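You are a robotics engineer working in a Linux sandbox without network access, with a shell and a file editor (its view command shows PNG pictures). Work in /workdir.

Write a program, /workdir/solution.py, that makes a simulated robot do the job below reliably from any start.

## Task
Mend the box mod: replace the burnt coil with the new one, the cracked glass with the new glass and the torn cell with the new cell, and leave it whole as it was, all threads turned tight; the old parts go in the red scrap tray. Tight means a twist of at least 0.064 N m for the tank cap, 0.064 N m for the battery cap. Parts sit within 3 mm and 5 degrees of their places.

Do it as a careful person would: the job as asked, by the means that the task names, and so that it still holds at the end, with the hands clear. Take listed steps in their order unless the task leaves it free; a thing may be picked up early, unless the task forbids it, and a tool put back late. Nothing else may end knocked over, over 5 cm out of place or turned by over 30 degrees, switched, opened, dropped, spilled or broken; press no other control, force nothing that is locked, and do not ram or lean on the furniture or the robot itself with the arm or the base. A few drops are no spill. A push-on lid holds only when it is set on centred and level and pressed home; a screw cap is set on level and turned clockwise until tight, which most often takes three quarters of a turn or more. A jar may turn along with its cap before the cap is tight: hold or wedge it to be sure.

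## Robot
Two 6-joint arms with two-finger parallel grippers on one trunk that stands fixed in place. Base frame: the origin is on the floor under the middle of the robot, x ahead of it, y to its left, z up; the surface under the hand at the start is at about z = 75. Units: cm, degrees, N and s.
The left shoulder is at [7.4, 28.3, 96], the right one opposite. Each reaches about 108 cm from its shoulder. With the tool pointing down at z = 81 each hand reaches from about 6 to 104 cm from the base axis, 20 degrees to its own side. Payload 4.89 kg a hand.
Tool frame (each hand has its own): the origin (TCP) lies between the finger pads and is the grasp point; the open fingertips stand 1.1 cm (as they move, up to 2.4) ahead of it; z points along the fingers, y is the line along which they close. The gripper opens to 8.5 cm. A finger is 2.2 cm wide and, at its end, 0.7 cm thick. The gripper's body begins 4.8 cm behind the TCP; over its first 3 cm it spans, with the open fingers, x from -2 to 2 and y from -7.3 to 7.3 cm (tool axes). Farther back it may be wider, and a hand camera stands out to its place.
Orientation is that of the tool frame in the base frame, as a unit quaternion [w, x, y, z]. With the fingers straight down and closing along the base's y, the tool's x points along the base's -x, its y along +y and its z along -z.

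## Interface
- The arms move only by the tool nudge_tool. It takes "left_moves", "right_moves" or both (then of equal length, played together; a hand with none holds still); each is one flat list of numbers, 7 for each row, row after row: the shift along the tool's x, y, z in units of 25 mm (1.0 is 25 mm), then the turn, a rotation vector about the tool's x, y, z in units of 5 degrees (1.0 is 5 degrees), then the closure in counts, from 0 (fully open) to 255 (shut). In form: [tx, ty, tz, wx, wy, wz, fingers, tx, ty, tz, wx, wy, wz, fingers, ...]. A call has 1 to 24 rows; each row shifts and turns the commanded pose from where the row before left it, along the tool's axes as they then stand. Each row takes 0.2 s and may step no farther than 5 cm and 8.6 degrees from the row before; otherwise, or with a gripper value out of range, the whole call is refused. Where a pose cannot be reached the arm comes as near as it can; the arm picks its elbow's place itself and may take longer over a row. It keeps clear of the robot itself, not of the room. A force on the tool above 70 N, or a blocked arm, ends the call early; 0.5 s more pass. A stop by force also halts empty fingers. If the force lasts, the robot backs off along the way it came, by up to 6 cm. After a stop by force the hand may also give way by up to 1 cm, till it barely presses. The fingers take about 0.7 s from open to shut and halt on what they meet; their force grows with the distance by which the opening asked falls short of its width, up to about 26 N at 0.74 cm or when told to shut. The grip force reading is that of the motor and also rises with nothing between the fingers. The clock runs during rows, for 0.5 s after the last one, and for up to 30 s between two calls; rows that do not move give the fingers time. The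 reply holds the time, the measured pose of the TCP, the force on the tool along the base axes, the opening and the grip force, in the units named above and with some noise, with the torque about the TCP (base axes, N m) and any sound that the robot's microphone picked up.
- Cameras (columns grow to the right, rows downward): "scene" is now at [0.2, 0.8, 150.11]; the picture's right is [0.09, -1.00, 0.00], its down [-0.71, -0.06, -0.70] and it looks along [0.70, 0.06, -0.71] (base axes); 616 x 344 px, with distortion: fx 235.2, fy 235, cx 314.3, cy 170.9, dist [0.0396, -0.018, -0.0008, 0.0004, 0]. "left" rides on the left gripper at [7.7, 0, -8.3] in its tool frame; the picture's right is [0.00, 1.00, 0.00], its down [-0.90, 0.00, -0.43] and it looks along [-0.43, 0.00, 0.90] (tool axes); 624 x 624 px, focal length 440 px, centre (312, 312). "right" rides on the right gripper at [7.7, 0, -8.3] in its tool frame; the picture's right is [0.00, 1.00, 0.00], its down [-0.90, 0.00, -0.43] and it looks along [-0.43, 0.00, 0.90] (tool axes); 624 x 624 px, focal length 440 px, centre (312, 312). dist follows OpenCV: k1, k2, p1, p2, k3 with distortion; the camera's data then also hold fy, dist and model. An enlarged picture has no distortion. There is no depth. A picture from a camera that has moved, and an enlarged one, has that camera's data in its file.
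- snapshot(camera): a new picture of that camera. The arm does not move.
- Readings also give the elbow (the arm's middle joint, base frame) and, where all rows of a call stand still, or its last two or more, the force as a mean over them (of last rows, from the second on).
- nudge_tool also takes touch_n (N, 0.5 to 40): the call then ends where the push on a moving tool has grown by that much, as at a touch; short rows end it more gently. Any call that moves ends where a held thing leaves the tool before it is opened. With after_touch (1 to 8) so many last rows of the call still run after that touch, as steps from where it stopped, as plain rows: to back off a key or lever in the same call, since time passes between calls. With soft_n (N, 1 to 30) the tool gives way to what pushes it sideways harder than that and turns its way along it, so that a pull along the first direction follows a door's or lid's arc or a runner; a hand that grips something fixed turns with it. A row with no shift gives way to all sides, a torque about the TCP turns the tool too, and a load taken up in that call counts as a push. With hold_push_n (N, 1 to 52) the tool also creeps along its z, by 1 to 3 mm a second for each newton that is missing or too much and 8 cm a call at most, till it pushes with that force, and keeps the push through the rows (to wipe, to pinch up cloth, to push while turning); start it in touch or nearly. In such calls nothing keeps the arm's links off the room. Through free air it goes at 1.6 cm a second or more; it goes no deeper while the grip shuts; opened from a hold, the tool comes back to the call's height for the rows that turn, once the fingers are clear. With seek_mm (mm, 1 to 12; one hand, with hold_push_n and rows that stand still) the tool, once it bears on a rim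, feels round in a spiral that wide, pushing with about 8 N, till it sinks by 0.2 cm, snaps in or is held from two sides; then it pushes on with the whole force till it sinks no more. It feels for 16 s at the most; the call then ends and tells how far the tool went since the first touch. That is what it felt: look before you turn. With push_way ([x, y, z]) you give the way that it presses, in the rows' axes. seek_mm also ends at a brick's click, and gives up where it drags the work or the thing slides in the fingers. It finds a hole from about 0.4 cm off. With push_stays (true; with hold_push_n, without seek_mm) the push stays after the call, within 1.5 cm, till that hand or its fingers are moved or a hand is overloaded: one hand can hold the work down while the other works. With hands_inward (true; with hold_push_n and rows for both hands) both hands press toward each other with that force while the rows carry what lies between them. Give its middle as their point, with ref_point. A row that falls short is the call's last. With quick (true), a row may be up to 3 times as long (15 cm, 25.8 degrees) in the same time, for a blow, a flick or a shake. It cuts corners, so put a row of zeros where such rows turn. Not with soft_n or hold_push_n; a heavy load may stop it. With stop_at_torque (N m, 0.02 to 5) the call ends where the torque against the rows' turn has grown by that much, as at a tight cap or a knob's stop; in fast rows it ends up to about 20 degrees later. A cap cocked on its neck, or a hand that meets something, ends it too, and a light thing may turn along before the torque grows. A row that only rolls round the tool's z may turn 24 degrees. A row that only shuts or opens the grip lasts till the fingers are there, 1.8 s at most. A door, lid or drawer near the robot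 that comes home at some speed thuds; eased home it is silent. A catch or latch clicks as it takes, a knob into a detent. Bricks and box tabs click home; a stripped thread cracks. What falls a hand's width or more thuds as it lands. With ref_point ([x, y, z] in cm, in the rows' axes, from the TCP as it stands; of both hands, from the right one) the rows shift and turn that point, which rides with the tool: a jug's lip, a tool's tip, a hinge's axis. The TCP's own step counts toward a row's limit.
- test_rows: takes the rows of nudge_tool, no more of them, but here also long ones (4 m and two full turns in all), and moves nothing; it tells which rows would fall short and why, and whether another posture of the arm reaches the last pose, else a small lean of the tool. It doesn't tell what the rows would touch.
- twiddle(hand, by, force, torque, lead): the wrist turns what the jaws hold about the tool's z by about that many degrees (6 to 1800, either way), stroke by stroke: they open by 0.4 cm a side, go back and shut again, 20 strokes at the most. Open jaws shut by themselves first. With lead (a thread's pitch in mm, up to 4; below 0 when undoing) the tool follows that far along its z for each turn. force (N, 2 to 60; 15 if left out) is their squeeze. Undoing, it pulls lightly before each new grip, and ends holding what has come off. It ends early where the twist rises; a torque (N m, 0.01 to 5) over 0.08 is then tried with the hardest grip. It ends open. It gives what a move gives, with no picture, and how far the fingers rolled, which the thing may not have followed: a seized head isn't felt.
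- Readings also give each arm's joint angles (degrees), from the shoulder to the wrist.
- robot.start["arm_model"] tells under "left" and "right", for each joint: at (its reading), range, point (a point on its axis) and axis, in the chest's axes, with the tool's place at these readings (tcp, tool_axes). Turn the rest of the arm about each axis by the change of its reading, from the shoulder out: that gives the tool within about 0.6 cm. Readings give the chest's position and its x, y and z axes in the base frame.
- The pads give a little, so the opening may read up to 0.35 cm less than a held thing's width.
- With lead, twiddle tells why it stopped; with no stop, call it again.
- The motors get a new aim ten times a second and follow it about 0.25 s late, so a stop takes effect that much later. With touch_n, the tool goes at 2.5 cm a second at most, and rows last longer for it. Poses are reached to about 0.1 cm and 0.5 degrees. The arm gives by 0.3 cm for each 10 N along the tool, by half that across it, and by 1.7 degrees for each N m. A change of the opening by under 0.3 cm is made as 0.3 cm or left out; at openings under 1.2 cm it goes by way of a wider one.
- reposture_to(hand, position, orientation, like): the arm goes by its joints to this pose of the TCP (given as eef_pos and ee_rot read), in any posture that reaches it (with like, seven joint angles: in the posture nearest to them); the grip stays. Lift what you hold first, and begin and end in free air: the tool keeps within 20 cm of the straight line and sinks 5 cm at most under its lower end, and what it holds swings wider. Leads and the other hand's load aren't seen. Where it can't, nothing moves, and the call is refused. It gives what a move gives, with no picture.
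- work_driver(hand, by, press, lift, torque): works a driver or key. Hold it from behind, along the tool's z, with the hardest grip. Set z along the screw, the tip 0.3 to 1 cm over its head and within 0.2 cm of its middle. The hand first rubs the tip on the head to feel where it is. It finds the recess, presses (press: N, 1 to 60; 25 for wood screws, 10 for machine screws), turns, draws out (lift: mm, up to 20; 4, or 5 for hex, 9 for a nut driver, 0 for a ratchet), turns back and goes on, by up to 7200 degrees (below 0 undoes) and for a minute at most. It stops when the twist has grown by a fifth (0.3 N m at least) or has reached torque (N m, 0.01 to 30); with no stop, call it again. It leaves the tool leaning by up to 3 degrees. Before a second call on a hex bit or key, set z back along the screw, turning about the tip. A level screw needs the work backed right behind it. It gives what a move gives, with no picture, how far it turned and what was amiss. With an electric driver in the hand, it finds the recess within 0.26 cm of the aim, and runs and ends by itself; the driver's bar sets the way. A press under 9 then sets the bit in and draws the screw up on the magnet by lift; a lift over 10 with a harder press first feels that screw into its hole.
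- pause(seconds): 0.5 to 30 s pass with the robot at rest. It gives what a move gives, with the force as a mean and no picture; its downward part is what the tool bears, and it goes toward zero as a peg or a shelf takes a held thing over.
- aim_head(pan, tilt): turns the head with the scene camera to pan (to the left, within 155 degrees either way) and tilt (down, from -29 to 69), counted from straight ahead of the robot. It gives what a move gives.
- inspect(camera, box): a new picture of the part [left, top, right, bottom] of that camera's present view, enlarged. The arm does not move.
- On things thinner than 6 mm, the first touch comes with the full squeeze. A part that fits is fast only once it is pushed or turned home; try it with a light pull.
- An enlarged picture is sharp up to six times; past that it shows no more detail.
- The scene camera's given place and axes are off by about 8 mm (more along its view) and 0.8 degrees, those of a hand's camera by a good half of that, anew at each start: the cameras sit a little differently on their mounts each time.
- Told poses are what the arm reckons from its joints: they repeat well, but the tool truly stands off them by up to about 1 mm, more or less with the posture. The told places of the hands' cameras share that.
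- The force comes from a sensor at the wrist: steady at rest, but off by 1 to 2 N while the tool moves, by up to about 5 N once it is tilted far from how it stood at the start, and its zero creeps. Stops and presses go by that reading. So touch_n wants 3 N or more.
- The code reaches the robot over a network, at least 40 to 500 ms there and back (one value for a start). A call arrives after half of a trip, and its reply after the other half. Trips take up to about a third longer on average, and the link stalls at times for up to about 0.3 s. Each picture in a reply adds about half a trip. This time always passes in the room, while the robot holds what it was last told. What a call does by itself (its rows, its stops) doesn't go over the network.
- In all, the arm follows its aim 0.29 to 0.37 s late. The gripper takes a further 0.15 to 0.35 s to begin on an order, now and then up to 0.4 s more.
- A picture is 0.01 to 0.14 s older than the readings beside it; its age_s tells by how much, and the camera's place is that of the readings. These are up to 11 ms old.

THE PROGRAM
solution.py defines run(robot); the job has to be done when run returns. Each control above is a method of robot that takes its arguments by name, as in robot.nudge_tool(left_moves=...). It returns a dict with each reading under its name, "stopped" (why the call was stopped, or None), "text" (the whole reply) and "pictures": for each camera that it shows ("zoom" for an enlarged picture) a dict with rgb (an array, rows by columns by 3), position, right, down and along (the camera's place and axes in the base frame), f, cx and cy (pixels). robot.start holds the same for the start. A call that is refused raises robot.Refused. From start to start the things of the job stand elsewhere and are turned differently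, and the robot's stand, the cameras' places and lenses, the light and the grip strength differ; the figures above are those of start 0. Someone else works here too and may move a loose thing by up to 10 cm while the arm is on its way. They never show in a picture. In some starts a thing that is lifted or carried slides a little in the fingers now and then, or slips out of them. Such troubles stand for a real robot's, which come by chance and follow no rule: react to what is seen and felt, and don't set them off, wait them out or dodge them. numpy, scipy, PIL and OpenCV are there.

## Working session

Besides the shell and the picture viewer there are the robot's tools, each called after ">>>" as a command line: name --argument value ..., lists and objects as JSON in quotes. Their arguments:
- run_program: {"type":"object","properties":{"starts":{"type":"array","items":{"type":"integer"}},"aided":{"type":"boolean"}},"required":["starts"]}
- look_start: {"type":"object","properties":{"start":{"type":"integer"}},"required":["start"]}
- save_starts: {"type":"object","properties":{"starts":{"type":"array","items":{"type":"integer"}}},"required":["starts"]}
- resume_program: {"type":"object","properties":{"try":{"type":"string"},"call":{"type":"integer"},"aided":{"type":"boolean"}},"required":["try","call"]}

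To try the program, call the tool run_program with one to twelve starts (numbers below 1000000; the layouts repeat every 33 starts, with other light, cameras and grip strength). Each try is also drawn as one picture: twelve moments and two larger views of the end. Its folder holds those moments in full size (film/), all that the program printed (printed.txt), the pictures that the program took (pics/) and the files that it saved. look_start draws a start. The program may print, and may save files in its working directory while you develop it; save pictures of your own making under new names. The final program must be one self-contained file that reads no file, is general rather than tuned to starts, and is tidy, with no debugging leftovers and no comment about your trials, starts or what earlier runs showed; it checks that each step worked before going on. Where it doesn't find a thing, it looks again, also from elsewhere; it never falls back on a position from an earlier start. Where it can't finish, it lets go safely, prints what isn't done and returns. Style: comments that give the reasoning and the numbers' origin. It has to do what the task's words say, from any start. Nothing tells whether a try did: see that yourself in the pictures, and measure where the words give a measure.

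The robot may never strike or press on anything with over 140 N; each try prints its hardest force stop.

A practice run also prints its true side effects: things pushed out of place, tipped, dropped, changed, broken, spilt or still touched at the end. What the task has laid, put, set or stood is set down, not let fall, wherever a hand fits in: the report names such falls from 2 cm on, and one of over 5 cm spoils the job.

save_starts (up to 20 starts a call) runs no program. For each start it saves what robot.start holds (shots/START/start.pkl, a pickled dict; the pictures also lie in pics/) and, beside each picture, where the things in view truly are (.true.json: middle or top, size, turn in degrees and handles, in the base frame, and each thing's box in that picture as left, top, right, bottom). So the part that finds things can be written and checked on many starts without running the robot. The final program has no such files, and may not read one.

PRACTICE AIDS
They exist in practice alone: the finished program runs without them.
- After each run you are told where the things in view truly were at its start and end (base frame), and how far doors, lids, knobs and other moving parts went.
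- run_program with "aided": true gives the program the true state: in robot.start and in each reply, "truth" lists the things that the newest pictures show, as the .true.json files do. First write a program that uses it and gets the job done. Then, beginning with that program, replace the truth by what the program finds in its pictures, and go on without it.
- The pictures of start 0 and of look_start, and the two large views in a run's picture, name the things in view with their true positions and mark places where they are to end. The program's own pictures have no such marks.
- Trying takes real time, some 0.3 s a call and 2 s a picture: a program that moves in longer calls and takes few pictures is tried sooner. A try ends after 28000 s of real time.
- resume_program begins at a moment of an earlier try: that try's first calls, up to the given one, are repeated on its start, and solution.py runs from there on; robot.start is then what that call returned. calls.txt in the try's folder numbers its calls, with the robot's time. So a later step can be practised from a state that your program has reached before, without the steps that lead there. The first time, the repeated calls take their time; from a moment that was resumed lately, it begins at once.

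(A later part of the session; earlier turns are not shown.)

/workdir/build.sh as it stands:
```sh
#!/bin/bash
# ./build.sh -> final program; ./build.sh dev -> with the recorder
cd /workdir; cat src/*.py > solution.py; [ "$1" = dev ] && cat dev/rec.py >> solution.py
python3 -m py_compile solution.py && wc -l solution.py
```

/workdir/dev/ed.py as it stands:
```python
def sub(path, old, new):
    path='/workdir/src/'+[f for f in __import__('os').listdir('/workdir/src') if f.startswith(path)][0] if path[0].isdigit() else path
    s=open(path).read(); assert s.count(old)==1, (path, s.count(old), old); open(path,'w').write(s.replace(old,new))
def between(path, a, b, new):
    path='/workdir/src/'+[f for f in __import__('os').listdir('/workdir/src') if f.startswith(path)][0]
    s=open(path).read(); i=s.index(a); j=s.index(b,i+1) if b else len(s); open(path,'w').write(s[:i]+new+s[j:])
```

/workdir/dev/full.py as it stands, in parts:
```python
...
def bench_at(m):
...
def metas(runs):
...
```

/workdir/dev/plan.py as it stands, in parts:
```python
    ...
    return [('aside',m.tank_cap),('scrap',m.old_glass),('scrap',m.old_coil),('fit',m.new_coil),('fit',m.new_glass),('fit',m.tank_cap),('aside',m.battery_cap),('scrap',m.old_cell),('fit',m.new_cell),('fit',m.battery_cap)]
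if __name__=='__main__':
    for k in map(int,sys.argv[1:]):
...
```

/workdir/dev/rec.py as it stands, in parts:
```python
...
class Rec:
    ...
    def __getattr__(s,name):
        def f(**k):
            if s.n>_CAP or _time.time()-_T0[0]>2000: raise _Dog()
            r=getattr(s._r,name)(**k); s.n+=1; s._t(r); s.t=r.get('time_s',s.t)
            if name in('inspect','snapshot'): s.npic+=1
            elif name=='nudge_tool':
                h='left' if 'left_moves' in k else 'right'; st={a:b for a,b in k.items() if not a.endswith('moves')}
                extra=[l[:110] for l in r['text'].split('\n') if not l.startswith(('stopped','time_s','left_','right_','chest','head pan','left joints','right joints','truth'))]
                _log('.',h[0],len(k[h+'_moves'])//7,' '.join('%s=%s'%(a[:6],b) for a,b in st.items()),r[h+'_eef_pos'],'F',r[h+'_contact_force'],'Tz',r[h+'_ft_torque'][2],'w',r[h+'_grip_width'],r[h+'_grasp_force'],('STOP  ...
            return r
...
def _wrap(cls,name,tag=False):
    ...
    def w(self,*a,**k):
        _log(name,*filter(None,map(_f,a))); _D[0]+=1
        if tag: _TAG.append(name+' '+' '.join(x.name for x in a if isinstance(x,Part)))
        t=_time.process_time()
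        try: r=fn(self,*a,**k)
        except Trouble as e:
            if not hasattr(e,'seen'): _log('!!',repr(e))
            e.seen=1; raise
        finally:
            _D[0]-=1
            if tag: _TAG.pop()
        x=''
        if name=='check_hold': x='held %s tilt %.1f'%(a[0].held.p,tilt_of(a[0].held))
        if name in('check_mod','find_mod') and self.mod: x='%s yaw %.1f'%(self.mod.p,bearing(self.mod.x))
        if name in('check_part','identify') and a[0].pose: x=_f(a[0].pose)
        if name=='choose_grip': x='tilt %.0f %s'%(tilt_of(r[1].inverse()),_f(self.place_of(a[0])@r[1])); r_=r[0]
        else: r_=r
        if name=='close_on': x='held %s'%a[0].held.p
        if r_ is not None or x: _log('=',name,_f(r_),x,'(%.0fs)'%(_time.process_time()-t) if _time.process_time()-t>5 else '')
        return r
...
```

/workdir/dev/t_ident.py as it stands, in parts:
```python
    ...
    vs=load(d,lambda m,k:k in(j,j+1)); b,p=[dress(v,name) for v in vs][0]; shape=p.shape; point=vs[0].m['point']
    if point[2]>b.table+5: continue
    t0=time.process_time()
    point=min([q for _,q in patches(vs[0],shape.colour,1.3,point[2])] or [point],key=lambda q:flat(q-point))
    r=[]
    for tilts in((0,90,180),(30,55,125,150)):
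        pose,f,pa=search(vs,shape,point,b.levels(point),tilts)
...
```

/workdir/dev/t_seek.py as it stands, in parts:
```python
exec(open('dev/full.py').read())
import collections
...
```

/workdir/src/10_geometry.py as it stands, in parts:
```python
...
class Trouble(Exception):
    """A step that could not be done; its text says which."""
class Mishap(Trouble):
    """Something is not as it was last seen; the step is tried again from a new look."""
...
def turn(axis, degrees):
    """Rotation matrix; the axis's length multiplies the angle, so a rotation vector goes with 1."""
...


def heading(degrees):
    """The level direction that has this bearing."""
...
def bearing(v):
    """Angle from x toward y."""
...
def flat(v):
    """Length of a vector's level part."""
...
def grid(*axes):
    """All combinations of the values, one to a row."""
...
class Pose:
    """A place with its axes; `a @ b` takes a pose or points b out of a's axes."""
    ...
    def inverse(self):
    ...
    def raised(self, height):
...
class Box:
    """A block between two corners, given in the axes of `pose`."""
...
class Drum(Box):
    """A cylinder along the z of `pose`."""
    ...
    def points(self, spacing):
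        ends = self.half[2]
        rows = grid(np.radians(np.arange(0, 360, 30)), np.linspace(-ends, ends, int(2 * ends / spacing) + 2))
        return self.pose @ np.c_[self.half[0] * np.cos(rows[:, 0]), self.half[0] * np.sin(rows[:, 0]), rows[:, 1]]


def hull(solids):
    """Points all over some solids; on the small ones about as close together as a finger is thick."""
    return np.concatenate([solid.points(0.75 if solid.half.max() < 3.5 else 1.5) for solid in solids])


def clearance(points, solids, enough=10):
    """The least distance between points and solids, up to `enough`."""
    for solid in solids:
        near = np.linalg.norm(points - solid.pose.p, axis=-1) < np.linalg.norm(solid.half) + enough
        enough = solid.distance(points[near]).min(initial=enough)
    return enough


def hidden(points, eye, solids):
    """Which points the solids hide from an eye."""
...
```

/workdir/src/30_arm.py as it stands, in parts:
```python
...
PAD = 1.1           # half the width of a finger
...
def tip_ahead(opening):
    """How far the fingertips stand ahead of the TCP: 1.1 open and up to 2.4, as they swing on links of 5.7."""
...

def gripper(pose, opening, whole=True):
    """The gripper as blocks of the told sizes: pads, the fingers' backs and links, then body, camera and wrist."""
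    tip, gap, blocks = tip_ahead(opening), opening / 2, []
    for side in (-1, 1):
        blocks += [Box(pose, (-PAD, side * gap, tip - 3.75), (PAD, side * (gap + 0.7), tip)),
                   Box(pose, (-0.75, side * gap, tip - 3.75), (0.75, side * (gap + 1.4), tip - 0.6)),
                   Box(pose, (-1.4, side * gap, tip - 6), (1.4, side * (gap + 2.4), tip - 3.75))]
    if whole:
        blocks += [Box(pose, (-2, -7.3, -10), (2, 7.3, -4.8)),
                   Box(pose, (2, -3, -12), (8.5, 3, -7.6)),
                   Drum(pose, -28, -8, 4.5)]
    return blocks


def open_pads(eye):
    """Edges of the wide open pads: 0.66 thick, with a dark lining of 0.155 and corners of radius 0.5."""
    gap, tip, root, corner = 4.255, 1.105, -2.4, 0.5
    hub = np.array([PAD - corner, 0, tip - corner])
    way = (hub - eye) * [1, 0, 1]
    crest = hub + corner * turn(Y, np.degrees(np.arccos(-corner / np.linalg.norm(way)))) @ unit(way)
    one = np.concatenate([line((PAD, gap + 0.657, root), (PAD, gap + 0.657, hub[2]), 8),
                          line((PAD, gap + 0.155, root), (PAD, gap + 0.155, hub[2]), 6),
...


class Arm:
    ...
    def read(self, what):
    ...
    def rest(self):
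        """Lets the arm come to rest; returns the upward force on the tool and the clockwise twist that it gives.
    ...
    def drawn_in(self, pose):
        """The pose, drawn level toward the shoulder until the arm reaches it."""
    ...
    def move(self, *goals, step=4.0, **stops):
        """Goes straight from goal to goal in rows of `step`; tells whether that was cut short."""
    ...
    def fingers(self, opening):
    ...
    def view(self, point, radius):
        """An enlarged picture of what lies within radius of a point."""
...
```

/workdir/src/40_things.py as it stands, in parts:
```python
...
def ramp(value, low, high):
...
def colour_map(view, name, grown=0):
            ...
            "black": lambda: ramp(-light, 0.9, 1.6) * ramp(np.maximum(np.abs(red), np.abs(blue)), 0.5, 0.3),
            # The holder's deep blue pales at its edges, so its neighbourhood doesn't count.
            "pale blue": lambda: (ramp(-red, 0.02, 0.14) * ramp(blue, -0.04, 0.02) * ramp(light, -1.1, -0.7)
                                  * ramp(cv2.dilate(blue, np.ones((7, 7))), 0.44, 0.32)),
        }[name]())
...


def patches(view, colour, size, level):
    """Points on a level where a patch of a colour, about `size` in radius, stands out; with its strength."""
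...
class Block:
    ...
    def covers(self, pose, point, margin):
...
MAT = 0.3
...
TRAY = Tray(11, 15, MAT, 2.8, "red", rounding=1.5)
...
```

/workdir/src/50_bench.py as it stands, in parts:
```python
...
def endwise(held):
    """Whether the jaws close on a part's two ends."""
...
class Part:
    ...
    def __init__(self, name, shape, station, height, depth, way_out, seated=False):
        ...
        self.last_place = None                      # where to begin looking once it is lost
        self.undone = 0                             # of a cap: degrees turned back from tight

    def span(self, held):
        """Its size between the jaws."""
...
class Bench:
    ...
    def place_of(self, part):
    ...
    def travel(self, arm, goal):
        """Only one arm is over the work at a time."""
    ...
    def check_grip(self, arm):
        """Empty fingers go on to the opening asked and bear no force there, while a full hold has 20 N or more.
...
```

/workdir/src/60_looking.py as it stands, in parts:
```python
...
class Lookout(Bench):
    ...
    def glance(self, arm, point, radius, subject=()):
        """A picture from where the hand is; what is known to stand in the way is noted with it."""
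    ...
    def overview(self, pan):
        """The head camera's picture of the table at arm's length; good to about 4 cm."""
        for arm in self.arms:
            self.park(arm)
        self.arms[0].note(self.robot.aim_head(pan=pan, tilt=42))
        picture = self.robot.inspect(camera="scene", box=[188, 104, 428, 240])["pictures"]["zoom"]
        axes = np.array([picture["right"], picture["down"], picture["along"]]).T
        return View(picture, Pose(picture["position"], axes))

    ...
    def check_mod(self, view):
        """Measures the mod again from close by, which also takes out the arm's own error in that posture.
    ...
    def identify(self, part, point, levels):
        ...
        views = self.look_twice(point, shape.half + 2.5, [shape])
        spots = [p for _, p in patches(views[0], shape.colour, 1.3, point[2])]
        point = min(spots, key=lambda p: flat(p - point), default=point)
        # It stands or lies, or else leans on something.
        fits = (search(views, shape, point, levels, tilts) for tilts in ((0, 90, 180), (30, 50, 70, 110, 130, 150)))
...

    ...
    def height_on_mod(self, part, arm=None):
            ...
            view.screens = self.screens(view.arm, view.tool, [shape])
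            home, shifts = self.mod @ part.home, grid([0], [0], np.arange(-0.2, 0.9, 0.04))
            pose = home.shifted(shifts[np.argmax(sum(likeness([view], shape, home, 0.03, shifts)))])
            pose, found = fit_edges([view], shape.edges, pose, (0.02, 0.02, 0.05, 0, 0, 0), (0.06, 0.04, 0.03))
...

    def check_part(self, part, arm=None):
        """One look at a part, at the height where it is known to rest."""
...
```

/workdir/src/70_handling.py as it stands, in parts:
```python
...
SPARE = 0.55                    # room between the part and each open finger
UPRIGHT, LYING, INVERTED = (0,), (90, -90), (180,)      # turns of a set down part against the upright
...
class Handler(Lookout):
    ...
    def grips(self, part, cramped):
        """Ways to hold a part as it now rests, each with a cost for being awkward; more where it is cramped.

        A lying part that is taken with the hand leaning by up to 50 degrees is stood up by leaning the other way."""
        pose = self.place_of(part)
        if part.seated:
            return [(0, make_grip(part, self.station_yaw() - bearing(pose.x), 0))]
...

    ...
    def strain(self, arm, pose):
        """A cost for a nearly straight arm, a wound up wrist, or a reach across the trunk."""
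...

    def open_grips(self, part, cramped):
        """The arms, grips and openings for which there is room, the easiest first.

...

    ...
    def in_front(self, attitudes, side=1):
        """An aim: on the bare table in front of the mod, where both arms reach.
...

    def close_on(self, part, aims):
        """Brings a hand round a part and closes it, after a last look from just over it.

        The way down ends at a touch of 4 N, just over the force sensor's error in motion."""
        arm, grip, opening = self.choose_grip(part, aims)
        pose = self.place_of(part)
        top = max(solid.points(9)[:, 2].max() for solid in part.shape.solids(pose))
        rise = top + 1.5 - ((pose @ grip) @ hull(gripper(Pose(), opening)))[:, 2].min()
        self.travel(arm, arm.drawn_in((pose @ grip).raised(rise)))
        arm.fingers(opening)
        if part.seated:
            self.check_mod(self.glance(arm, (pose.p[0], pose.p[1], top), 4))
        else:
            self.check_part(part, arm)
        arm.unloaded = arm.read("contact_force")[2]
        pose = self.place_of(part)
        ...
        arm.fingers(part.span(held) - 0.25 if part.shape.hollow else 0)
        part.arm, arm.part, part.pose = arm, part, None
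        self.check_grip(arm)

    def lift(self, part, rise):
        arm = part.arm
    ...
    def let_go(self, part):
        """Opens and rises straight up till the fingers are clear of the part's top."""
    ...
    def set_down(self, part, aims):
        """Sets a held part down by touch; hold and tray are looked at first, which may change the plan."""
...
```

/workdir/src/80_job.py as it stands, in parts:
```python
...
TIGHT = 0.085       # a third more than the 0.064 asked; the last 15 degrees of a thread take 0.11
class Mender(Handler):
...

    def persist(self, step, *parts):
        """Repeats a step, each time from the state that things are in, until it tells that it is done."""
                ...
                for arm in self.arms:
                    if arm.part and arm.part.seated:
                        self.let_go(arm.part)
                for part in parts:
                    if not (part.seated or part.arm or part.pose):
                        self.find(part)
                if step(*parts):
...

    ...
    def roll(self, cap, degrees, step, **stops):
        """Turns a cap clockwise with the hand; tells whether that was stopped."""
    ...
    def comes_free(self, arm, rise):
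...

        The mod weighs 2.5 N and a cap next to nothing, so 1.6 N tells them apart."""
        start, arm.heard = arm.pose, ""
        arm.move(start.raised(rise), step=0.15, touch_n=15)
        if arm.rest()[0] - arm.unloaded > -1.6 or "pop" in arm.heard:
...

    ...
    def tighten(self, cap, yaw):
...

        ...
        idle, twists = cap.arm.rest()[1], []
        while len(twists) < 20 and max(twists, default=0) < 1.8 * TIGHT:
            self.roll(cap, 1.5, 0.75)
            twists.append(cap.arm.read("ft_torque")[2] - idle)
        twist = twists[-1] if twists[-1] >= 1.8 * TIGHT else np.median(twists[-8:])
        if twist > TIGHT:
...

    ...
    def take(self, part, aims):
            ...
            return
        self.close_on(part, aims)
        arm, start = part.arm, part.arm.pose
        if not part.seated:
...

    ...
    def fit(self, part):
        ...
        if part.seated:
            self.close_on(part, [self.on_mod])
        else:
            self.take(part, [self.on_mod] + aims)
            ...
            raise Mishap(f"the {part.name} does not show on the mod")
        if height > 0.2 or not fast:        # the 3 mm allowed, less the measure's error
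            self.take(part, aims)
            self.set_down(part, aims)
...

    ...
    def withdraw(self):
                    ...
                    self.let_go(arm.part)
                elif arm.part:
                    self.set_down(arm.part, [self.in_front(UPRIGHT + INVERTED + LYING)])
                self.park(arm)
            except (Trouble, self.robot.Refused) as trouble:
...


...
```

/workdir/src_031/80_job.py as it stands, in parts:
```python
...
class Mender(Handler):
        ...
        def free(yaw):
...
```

View /tmp/m.png

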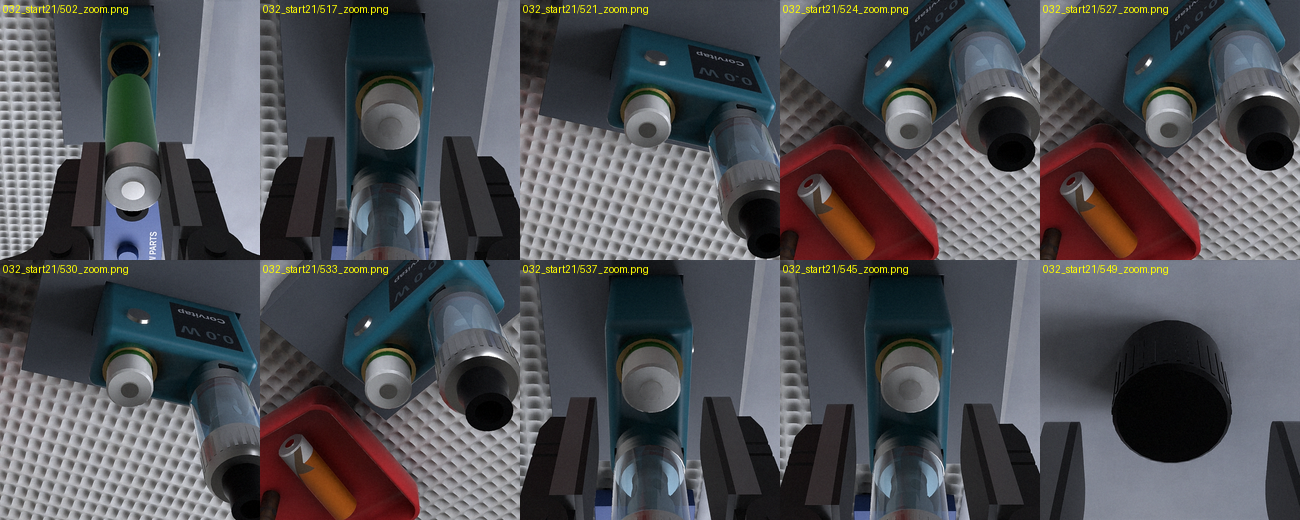

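```bash
cd /workdir && for f in runs/031_start4[2457]/log.txt; do awk '/ tighten /&&!/= tighten/{on=1;s=""} on&&/ \. /{for(i=1;i<=NF;i++) if($i=="Tz") s=s" "$(i+1)} /= tighten/{on=0; print s, $NF}' $f; done; cat > /tmp/t4.py <<'EOF'
exec(open('dev/ed.py').read())
# hand model and denser hulls
between('30','def gripper(','def open_pads(','''def gripper(pose, opening, whole=True):
    """The gripper as blocks, sized as told and as it shows in the head camera.

    The pads and the fingers' backs and links are all that its own camera sees of it."""
    tip, gap, blocks = tip_ahead(opening), opening / 2, []
    for side in (-1, 1):
        blocks += [Box(pose, (-PAD, side * gap, tip - 3.75), (PAD, side * (gap + 0.7), tip)),
                   Box(pose, (-0.75, side * gap, tip - 3.75), (0.75, side * (gap + 1.4), tip - 0.6)),
                   Box(pose, (-1.4, side * gap, tip - 6), (1.4, side * (gap + 2.4), tip - 3.75))]
        if whole:
            blocks += [Box(pose, (-1.0, side * gap, -4.8), (1.0, side * (gap + 3.3), tip - 4.2)),       # outer links
                       Box(pose, (-1.8, side * gap, -4.8), (1.8, side * (gap + 1.4), tip - 5.9))]       # inner links
    if whole:
        blocks += [Box(pose, (-2, -7.3, -10), (2, 7.3, -4.8)),          # body
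                   Box(pose, (2, -3, -12.5), (9.8, 3, -7.6)),           # camera
                   Box(pose, (-5.7, -2, -12.5), (-2, 2, -7.7)),         # the block opposite it
                   Drum(pose, -28, -8, 4.5)]                            # wrist
    return blocks


''')
sub('10','''        ends = self.half[2]
        rows = grid(np.radians(np.arange(0, 360, 30)), np.linspace(-ends, ends, int(2 * ends / spacing) + 2))
        return self.pose @ np.c_[self.half[0] * np.cos(rows[:, 0]), self.half[0] * np.sin(rows[:, 0]), rows[:, 1]]
''','''        radius, _, ends = self.half
        angles = np.linspace(0, 2 * np.pi, max(12, int(2 * np.pi * radius / spacing)), endpoint=False)
        angle, z = grid(angles, np.linspace(-ends, ends, int(2 * ends / spacing) + 2)).T
        return self.pose @ np.c_[radius * np.cos(angle), radius * np.sin(angle), z]
''')
between('10','def hull(solids):','def clearance(','''def hull(solids):
    """Points all over some solids, so close that the thinnest part (1.2) can't slip between them."""
    return np.concatenate([solid.points(0.75 if solid.half.max() < 3.5 else 1.1) for solid in solids])


''')
# colour
sub('40','''            # The holder's deep blue pales at its edges, so its neighbourhood doesn't count.
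''','''            # The holder's deep blue and the mod's teal pale at their edges, so their neighbourhood doesn't count.
''')
sub('40','''ramp(cv2.dilate(blue, np.ones((7, 7))), 0.44, 0.32)),''','''ramp(cv2.dilate(np.maximum(blue, -red), np.ones((7, 7))), 0.44, 0.32)),''')
sub('60','''        spots = [p for _, p in patches(views[0], shape.colour, 1.3, point[2])]
        point = min(spots, key=lambda p: flat(p - point), default=point)
''','''        # A patch farther off lies at the pictures' borders, where too little shows to be sure of.
        spots = [p for _, p in patches(views[0], shape.colour, 1.3, point[2]) if flat(p - point) < 3]
        point = min(spots, key=lambda p: flat(p - point), default=point)
''')
sub('60','''            home, shifts = self.mod @ part.home, grid([0], [0], np.arange(-0.2, 0.9, 0.04))
''','''            # A loose part may lean aside by its play, up to 0.15 for the cell in its bay.
            home = self.mod @ part.home
            aside = heading(bearing(view.camera.p - home.p) + 90)
            shifts = grid(np.arange(-0.15, 0.16, 0.03), np.arange(-0.2, 0.9, 0.04)) @ np.array([aside, Z])
''')
sub('80','''        if height > 0.2 or not fast:        # the 3 mm allowed, less the measure's error
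''','''        if height > 0.3 or not fast:        # the 3 mm allowed
''')
# grips
sub('50','''        self.undone = 0                             # of a cap: degrees turned back from tight
''','''        self.undone = 0                             # of a cap: degrees turned back from tight
        self.balked = []                            # the tool's poses from which it could not be taken
''')
between('70','    def open_grips(','    # Aims:','''    def in_sight(self, part, eye):
        """Whether enough of a part shows from there to be measured."""
        points = hull(part.shape.solids(self.place_of(part)))
        return part.seated or hidden(points, eye, self.solids([part.shape])).mean() < 0.4

    def open_grips(self, part, cramped):
        """The arms, grips and openings for which there is room, the easiest first; a near miss costs most.

        Grips like one that has failed are left out, and so are blind ones unless it is cramped."""
        pose, solids = self.place_of(part), self.solids([part.shape])
        rise = part.way_out + 0.4 if part.seated else 2.0
        options, outlines = [], {}
        for (cost, grip), arm in itertools.product(self.grips(part, cramped), self.arms):
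            tool, opening = pose @ grip, part.span(grip.inverse()) + 2 * (0.3 if cramped else SPARE)
            if any(flat(tool.p - old.p) < 2 and np.abs(tool.R - old.R).max() < 0.3 for old in part.balked):
                continue
            if opening not in outlines:
                outlines[opening] = hull(gripper(Pose(), opening))
            room = self.room(arm, tool, outlines[opening], solids, rise)
            if room > (0.05 if cramped else 0.12):
                blind = not self.in_sight(part, arm.drawn_in(tool.raised(3.5)) @ arm.mount.p)
                cost += 12 * max(0, 1 - room) + 8 * blind
                cost += self.strain(arm, tool) + np.linalg.norm(arm.pose.p - pose.p) / 25
                if cramped or not blind:
                    options.append((cost, arm, grip, opening))
        return [option[1:] for option in sorted(options, key=lambda option: option[0])]

    def choose_grip(self, part, aims, cramped):
        """The easiest arm, grip and opening that lead to the first aim that can be had at all, or None."""
        options = self.open_grips(part, cramped)
        for aim in aims:
            hopeless = set()        # grips that differ only by their spin lead to the same places
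            for arm, grip, opening in options:
                held = grip.inverse()
                kind = arm.name, *np.round([*held.z, held.p[0]], 1)
                if kind not in hopeless and aim(part, arm, held):
                    return arm, grip, opening
                hopeless.add(kind)
        return None

    def get_at(self, part, aims):
        """A grip for a part.  Loose parts within a hand's width that leave none are put aside first."""
        place = self.place_of(part).p
        near = [other for other in self.parts if other is not part and other.pose and flat(other.pose.p - place) < 10]
        for cramped in (False, True):
            choice = self.choose_grip(part, aims, cramped)
            if choice:
                return choice
            for other in sorted(near, key=lambda other: flat(other.pose.p - place)):
                away = [self.in_front(UPRIGHT, -1), self.in_front(LYING + INVERTED, -1)]
                choice = self.choose_grip(other, away, cramped)
                if choice:
                    self.close_on(other, *choice)
                    self.lift(other, 2.0)
                    self.set_down(other, away)
                    raise Mishap(f"the {other.name} was in the way")
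        if part.balked:
            part.balked.clear()
            raise Mishap(f"all grips for the {part.name} have failed once")
        raise Trouble(f"no hand can get at the {part.name}")

''')
sub('70','''    def close_on(self, part, aims):
        """Brings a hand round a part and closes it, after a last look from just over it.
''','''    def close_on(self, part, arm, grip, opening):
        """Brings a hand round a part and closes it, after a last look: from just over it, if it shows from there.
''')
sub('70','''        arm, grip, opening = self.choose_grip(part, aims)
        pose = self.place_of(part)
''','''        pose = self.place_of(part)
''')
sub('70','''        self.travel(arm, arm.drawn_in((pose @ grip).raised(rise)))
        arm.fingers(opening)
        if part.seated:
            self.check_mod(self.glance(arm, (pose.p[0], pose.p[1], top), 4))
        else:
            self.check_part(part, arm)
''','''        over = arm.drawn_in((pose @ grip).raised(rise))
        blind = not self.in_sight(part, over @ arm.mount.p)
        if blind:
            self.check_part(part)
        self.travel(arm, over)
        arm.fingers(opening)
        if part.seated:
            self.check_mod(self.glance(arm, (pose.p[0], pose.p[1], top), 4))
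        else:
            part.balked.append(pose @ grip)     # until the part is in the fingers
            if not blind:
                self.check_part(part, arm)
''')
sub('70','''        part.arm, arm.part, part.pose = arm, part, None
        self.check_grip(arm)
''','''        part.arm, arm.part, part.pose = arm, part, None
        self.check_grip(arm)
        part.balked.clear()
''')
sub('80','''        self.close_on(part, aims)
''','''        self.close_on(part, *self.get_at(part, aims))
''')
sub('80','''            self.close_on(part, [self.on_mod])
''','''            self.close_on(part, *self.get_at(part, [self.on_mod]))
''')
sub('80','''                for arm in self.arms:
                    if arm.part and arm.part.seated:
                        self.let_go(arm.part)
                for part in parts:
''','''                for arm in self.arms:
                    if arm.part and (arm.part.seated or arm.part not in parts):
                        self.free(arm)
                for part in parts:
''')
sub('80','''    def persist(self''','''    def free(self, arm):
        """Lets go of a part on the mod; any other is set down on the bare table."""
        if arm.part.seated:
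            self.let_go(arm.part)
        else:
            self.set_down(arm.part, [])

    def persist(self''')
sub('80','''                if arm.part and arm.part.seated:
                    self.let_go(arm.part)
                elif arm.part:
                    self.set_down(arm.part, [self.in_front(UPRIGHT + INVERTED + LYING)])
''','''                if arm.part:
                    self.free(arm)
''')
sub('80','''        The mod weighs 2.5 N and a cap next to nothing, so 1.6 N tells them apart."""
        start, arm.heard = arm.pose, ""
        arm.move(start.raised(rise), step=0.15, touch_n=15)''','''        The mod weighs 2.5 N and a cap next to nothing, so 1.6 N tells them apart.  The coil's seal holds
        about as much as that weight, so the pull is brisk and the mod's inertia does the rest."""
        start, arm.heard = arm.pose, ""
        arm.move(start.raised(rise), step=0.4, touch_n=15)''')
sub('dev/rec.py',"if name=='choose_grip': x=","if name=='choose_grip' and r: x=")
EOF
python3 /tmp/t4.py && ./build.sh && python3 dev/names.py; awk 'length>120 {print FILENAME": "FNR": "length}' src/*.py
```

```text
 -0.02 -0.02 -0.05 0.09 0.32 True
 -0.02 -0.02 -0.04 0.06 0.07 0.06 0.09 0.11 0.1 0.08 0.15 True
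 0.01 0.02 0.02 0.14 0.13 0.14 0.13 0.19 True
 0.0 0.0 -0.01 0.1 0.1 0.09 0.1 0.09 0.12 0.12 0.1 0.13 0.11 0.19 True
 0.02 0.01 0.03 0.09 0.1 0.1 0.13 0.12 0.14 0.12 0.2 True
 0.01 -0.02 -0.03 0.06 0.1 0.12 0.12 0.11 0.09 0.1 0.1 0.08 0.16 True
 -0.01 -0.01 -0.01 0.1 0.12 0.11 0.1 0.11 0.11 0.23 True
 0.0 0.0 0.0 0.1 0.11 0.12 0.11 0.11 0.12 0.29 True
1832 solution.py
undefined []
unused defs []
unused consts ['WALL']
unused attrs set()
edges unused {'eye'}
```

```bash
cd /workdir && export OMP_NUM_THREADS=1 OPENBLAS_NUM_THREADS=1; cat > /tmp/t5.py <<'EOF'
exec(open('dev/ed.py').read())
between('70','    def in_sight(','    def choose_grip(','''    def in_sight(self, part, eye, solids):
        """Whether enough of a part shows past the solids to be measured."""
        return part.seated or hidden(hull(part.shape.solids(part.pose)), eye, solids).mean() < 0.4

    def open_grips(self, part, cramped, ignored=()):
        """The arms, grips and openings for which there is room, the easiest first; a near miss costs most.

        Grips like one that has failed are left out, and so are blind ones unless it is cramped."""
        pose, solids = self.place_of(part), self.solids([other.shape for other in (part, *ignored)])
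        rise = part.way_out + 0.4 if part.seated else 2.0
        options, outlines = [], {}
        for (cost, grip), arm in itertools.product(self.grips(part, cramped), self.arms):
            tool, opening = pose @ grip, part.span(grip.inverse()) + 2 * (0.3 if cramped else SPARE)
            if any(flat(tool.p - old.p) < 2 and np.abs(tool.R - old.R).max() < 0.3 for old in part.balked):
                continue
            if opening not in outlines:
                outlines[opening] = hull(gripper(Pose(), opening))
            room = self.room(arm, tool, outlines[opening], solids, rise)
            if room > (0.05 if cramped else 0.12):
                blind = not self.in_sight(part, arm.drawn_in(tool.raised(3.5)) @ arm.mount.p, solids)
                cost += 12 * max(0, 1 - room) + 8 * blind
                cost += self.strain(arm, tool) + np.linalg.norm(arm.pose.p - pose.p) / 25
                if cramped or not blind:
                    options.append((cost, arm, grip, opening))
        return [option[1:] for option in sorted(options, key=lambda option: option[0])]

''')
between('70','    def get_at(','    # Aims:','''    def get_at(self, part, aims):
        """A grip for a part.  If loose parts within the hand's width leave none, the nearest is put aside."""
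        def distance(other):
            return flat(other.pose.p - self.place_of(part).p)

        near = [other for other in self.parts if other is not part and other.pose and distance(other) < 12]
        for cramped in (False, True):
            choice = self.choose_grip(part, aims, cramped)
            if choice:
                return choice
            if near and self.open_grips(part, cramped, near):
                self.clear_away(sorted(near, key=distance))
        if part.balked:
            part.balked.clear()
            raise Mishap(f"all grips for the {part.name} have failed once")
        raise Trouble(f"no hand can get at the {part.name}")

    def clear_away(self, parts):
        """Moves the first of the parts that can be had to the bare table; the step then begins anew."""
        aims = [self.in_front(UPRIGHT, -1), self.in_front(LYING + INVERTED, -1)]
        for cramped, part in itertools.product((False, True), parts):
            choice = self.choose_grip(part, aims, cramped)
            if choice:
                self.close_on(part, *choice)
                self.lift(part, 2.0)
                self.set_down(part, aims)
                raise Mishap(f"the {part.name} was in the way")

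''')
sub('70','self.in_sight(part, over @ arm.mount.p)','self.in_sight(part, over @ arm.mount.p, self.solids([part.shape]))')
sub('80','''        while len(twists) < 20 and max(twists, default=0) < 1.8 * TIGHT:
            self.roll(cap, 1.5, 0.75)
''','''        while len(twists) < 30 and max(twists, default=0) < 1.8 * TIGHT:
            self.roll(cap, 1, 0.5)
''')
sub('80','np.median(twists[-8:])','np.median(twists[-10:])')
EOF
python3 /tmp/t5.py && ./build.sh && cat > dev/t_plan.py <<'EOF'
# planner check on all recorded layouts (truth poses) : which aim / cramped / neighbour moves are needed
exec(open('dev/full.py').read())
def fresh(m):
    b=bench_at(m)
    for a in b.arms: a.readings.update({a.name+'_eef_pos':[44,50*a.side,103],a.name+'_ee_rot':[0,0,1,0]})
    return b
def plan(b,p):
    aims=[b.on_mod,b.in_front(UPRIGHT+INVERTED if p.shape.hollow else UPRIGHT),b.in_front(LYING)]; notes=[]
    def away(parts):
        aw=[b.in_front(UPRIGHT,-1),b.in_front(LYING+INVERTED,-1)]
        for cr,o in itertools.product((False,True),parts):
            c=b.choose_grip(o,aw,cr)
            if c:
                held=c[1].inverse(); g=aw[0](o,c[0],held) or aw[1](o,c[0],held); o.pose=g@held; notes.append('moved '+o.name); raise Mishap('')
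    b.clear_away=away
    for _ in range(4):
        try:
            arm,grip,op=b.get_at(p,aims); held=grip.inverse(); k=[i for i,a in enumerate(aims) if a(p,arm,held)][0]
            return '%s%d%s%s'%(arm.name[0],k,'C' if op-p.span(held)<1 else '','E' if endwise(held) else '')+''.join(' '+n for n in notes)
        except Mishap: pass
        except Trouble: return 'FAIL '+' '.join(notes)
    return 'LOOP'
if __name__=='__main__' and sys.argv[1]!='lib':
  seen=set()
  for d,V in reversed(list(metas(sys.argv[1].split(',')))):
    L=int(d.split('start')[1])%33
    m=[v for v in V if v['tag']=='close_on tank cap']
    if L in seen or not m: continue
    seen.add(L); b=fresh(m[0]); b.tank_cap.seated=b.old_glass.seated=False; out=[]; t=time.process_time()
    for p in (b.new_coil,b.new_glass,b.new_cell):
        out.append(plan(b,p)); p.pose=None; p.seated=True
        if p is b.new_glass: b.tank_cap.seated=True
    print(L,out,'%.0fs'%(time.process_time()-t),flush=True)
EOF
timeout 550 python3 dev/t_plan.py 026,027,028,029,030,031,033
```

```text
1838 solution.py
26 ['l2', 'l1', 'l0'] 4s
25 ['l2', 'l1', 'l0'] 5s
23 ['l1', 'l1', 'l0'] 4s
22 ['r2CE moved new cell', 'l1', 'r0'] 12s
21 ['r1', 'l0', 'l0'] 4s
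14 ['l1', 'r1', 'r0'] 4s
13 ['l1', 'l0', 'l0'] 4s
12 ['l1', 'l0', 'l0'] 3s
11 ['l1', 'l1', 'l1'] 2s
10 ['l1', 'l1', 'l1'] 4s
9 ['l2', 'l1', 'l1'] 3s
6 ['l2', 'r0', 'r0'] 5s
2 ['l1', 'l0', 'l0'] 4s
8 ['l2', 'l0', 'l0'] 3s
5 ['l1', 'l1', 'l0'] 6s
3 ['l1', 'l0', 'l1'] 4s
19 ['l1', 'l0', 'l0'] 4s
1 ['l1', 'l1', 'l0'] 3s
18 ['l1', 'r0', 'l1'] 3s
15 ['l1', 'l0', 'l0'] 5s
7 ['l2', 'l0', 'l1'] 4s
4 ['l2', 'l1', 'l0'] 5s
16 ['l1C', 'l1', 'l1'] 7s
17 ['l2', 'l1', 'l1'] 3s
0 ['l2', 'l0', 'l0'] 6s
```

```bash
cd /workdir && export OMP_NUM_THREADS=1 OPENBLAS_NUM_THREADS=1; cat > dev/t_rand.py <<'EOF'
import sys; A=sys.argv[1:]; sys.argv=['x','lib']
exec(open('dev/t_plan.py').read())
rng=np.random.default_rng(int(A[0])); Ms=[]; seen=set()
for d,V in metas(['026','027','028','029','030','031','033']):
    L=int(d.split('start')[1])%33; m=[v for v in V if v['tag']=='close_on tank cap']
    if m and L not in seen: seen.add(L); Ms.append((L,m[0]))
t0=time.time()
while time.time()-t0<float(A[1]):
    L,m=Ms[rng.integers(len(Ms))]; b=fresh(m); b.tank_cap.seated=b.old_glass.seated=False
    k=rng.integers(3); ps=(b.new_coil,b.new_glass,b.new_cell); p=ps[k]
    for q in ps[:k]: q.pose=None; q.seated=True
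    if k==2: b.tank_cap.seated=True
    old=p.pose.p; p.pose=None; solids=b.solids()
    while True:
        c=old+rng.uniform(3,10)*heading(rng.uniform(0,360)); lying=rng.random()<(.9,.5,.5)[k]
        pose=Pose((c[0],c[1],b.table+(MAT if c[0]>b.mod.p[0]-5.3 else 0)+(p.shape.radius if lying else p.shape.half)),turn(Z,rng.uniform(0,360))@turn(Y,90*lying))
        gap=clearance(hull(p.shape.solids(pose)),solids)
        if gap>0.02 and not TRAY.covers(b.blocks[TRAY],c,0): break
    p.pose=pose; r=plan(b,p)
    print(r.split()[0],L,p.name,'lying' if lying else 'up',pose.p,'yaw %.0f'%bearing(pose.z),'gap %.1f'%gap,'mod',b.mod.p[:2],' '.join(r.split()[1:]),flush=True)
EOF
sed -i 's/point=min(\[q for _,q in patches(vs\[0\],shape.colour,1.3,point\[2\])\] or \[point\]/point=min([q for _,q in patches(vs[0],shape.colour,1.3,point[2]) if flat(q-point)<3] or [point]/; s/((0,90,180),(30,55,125,150))/((0,90,180),(30,50,70,110,130,150))/; s/    if point\[2\]>b.table+5: continue/    if point[2]>b.table+6 or (len(sys.argv)>4 and sys.argv[4] not in name): continue/' dev/t_ident.py
(timeout 560 python3 dev/t_rand.py 1 520 > /tmp/r1.txt 2>&1 &) ; timeout 560 python3 dev/t_ident.py 0 1 033,031,030 'new glass' > /tmp/i.txt 2>&1; awk '{print $4,$6,$7,$8,"|",$12,$13,$14}' /tmp/i.txt | sort | column -c 200
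```

```text
bash: column: command not found
```

```bash
sleep 120; cd /workdir; wc -l /tmp/r1.txt; awk '{print $1}' /tmp/r1.txt | sort | uniq -c | tr '\n' ' '; echo; grep -E 'FAIL|LOOP' /tmp/r1.txt | head -40
```

```text
361 /tmp/r1.txt
      2 FAIL      80 l0       1 l0C     173 l1       5 l1C      46 l2      15 l2CE      11 r0      16 r1       3 r1C       8 r2       1 r2C 
FAIL 16 new coil lying [97.03  0.32 75.98] yaw 17 gap 0.6 mod [ 89.81 -12.18] 
FAIL 16 new coil lying [89.61  1.29 75.98] yaw -90 gap 0.0 mod [ 89.81 -12.18] 
```

```bash
cd /workdir; ls; wc -l solution.py src/*; awk '{print $4,$6,$7,$8,"|",$12,$13,$14}' /tmp/i.txt | sort | head -80
```

```text
__pycache__
build.sh
dev
final_032.py
last.sh
lg.sh
log.txt
mont.py
pics
runs
shots
solution.py
src
src_031
start0
summ.py
  1838 solution.py
     9 src/00_head.py
   167 src/10_geometry.py
   135 src/20_vision.py
   202 src/30_arm.py
   275 src/40_things.py
   149 src/50_bench.py
   331 src/60_looking.py
   298 src/70_handling.py
   272 src/80_job.py
  3676 total
0 0.38 0.01 13.76 | 0.45 0.01 12.85
0 0.38 0.45 24.43 | 0.46 0.15 24.17
0 0.39 0.28 24.58 | 0.28 0.01 23.27
0 0.40 0.00 12.70 | 0.43 0.00 13.06
0 0.42 0.07 6.95 | 0.43 0.00 7.32
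0 0.42 0.08 12.93 | 0.41 0.18 12.41
0 0.43 0.10 25.28 | 0.56 0.18 25.48
0 0.51 0.32 25.48 | 0.02 0.38 26.05
0 0.55 0.00 16.66 | 0.48 0.00 16.39
0 0.56 0.00 17.20 | 0.38 0.00 16.78
0 0.61 0.10 29.77 | 0.53 0.04 32.25
1 0.61 0.51 0.21 | 0.41 0.50 0.51
1 0.65 0.64 0.05 | 0.41 0.57 0.43
1 0.65 0.89 0.10 | 0.65 0.92 0.10
1 0.70 0.66 0.03 |   
1 0.71 0.70 0.04 |   
1 0.72 0.92 0.04 |   
1 0.75 0.54 0.02 |   
1 0.75 0.58 0.11 |   
1 0.76 0.66 0.07 |   
1 0.76 0.88 0.08 |   
1 0.78 0.82 0.07 |   
1 0.79 0.97 0.03 |   
1 0.80 0.64 0.05 |   
1 0.81 0.78 0.05 |   
1 0.81 0.82 0.07 |   
1 0.81 0.87 0.11 |   
1 0.84 0.91 0.10 |   
1 0.85 0.69 0.05 |   
1 0.85 0.70 0.08 |   
1 0.86 0.90 0.09 |   
1 0.87 0.60 0.06 |   
1 0.87 0.90 0.23 |   
1 0.88 0.92 0.10 |   
1 0.90 0.81 0.02 |   
1 0.91 0.92 0.07 |   
1 0.93 0.80 0.03 |   
```

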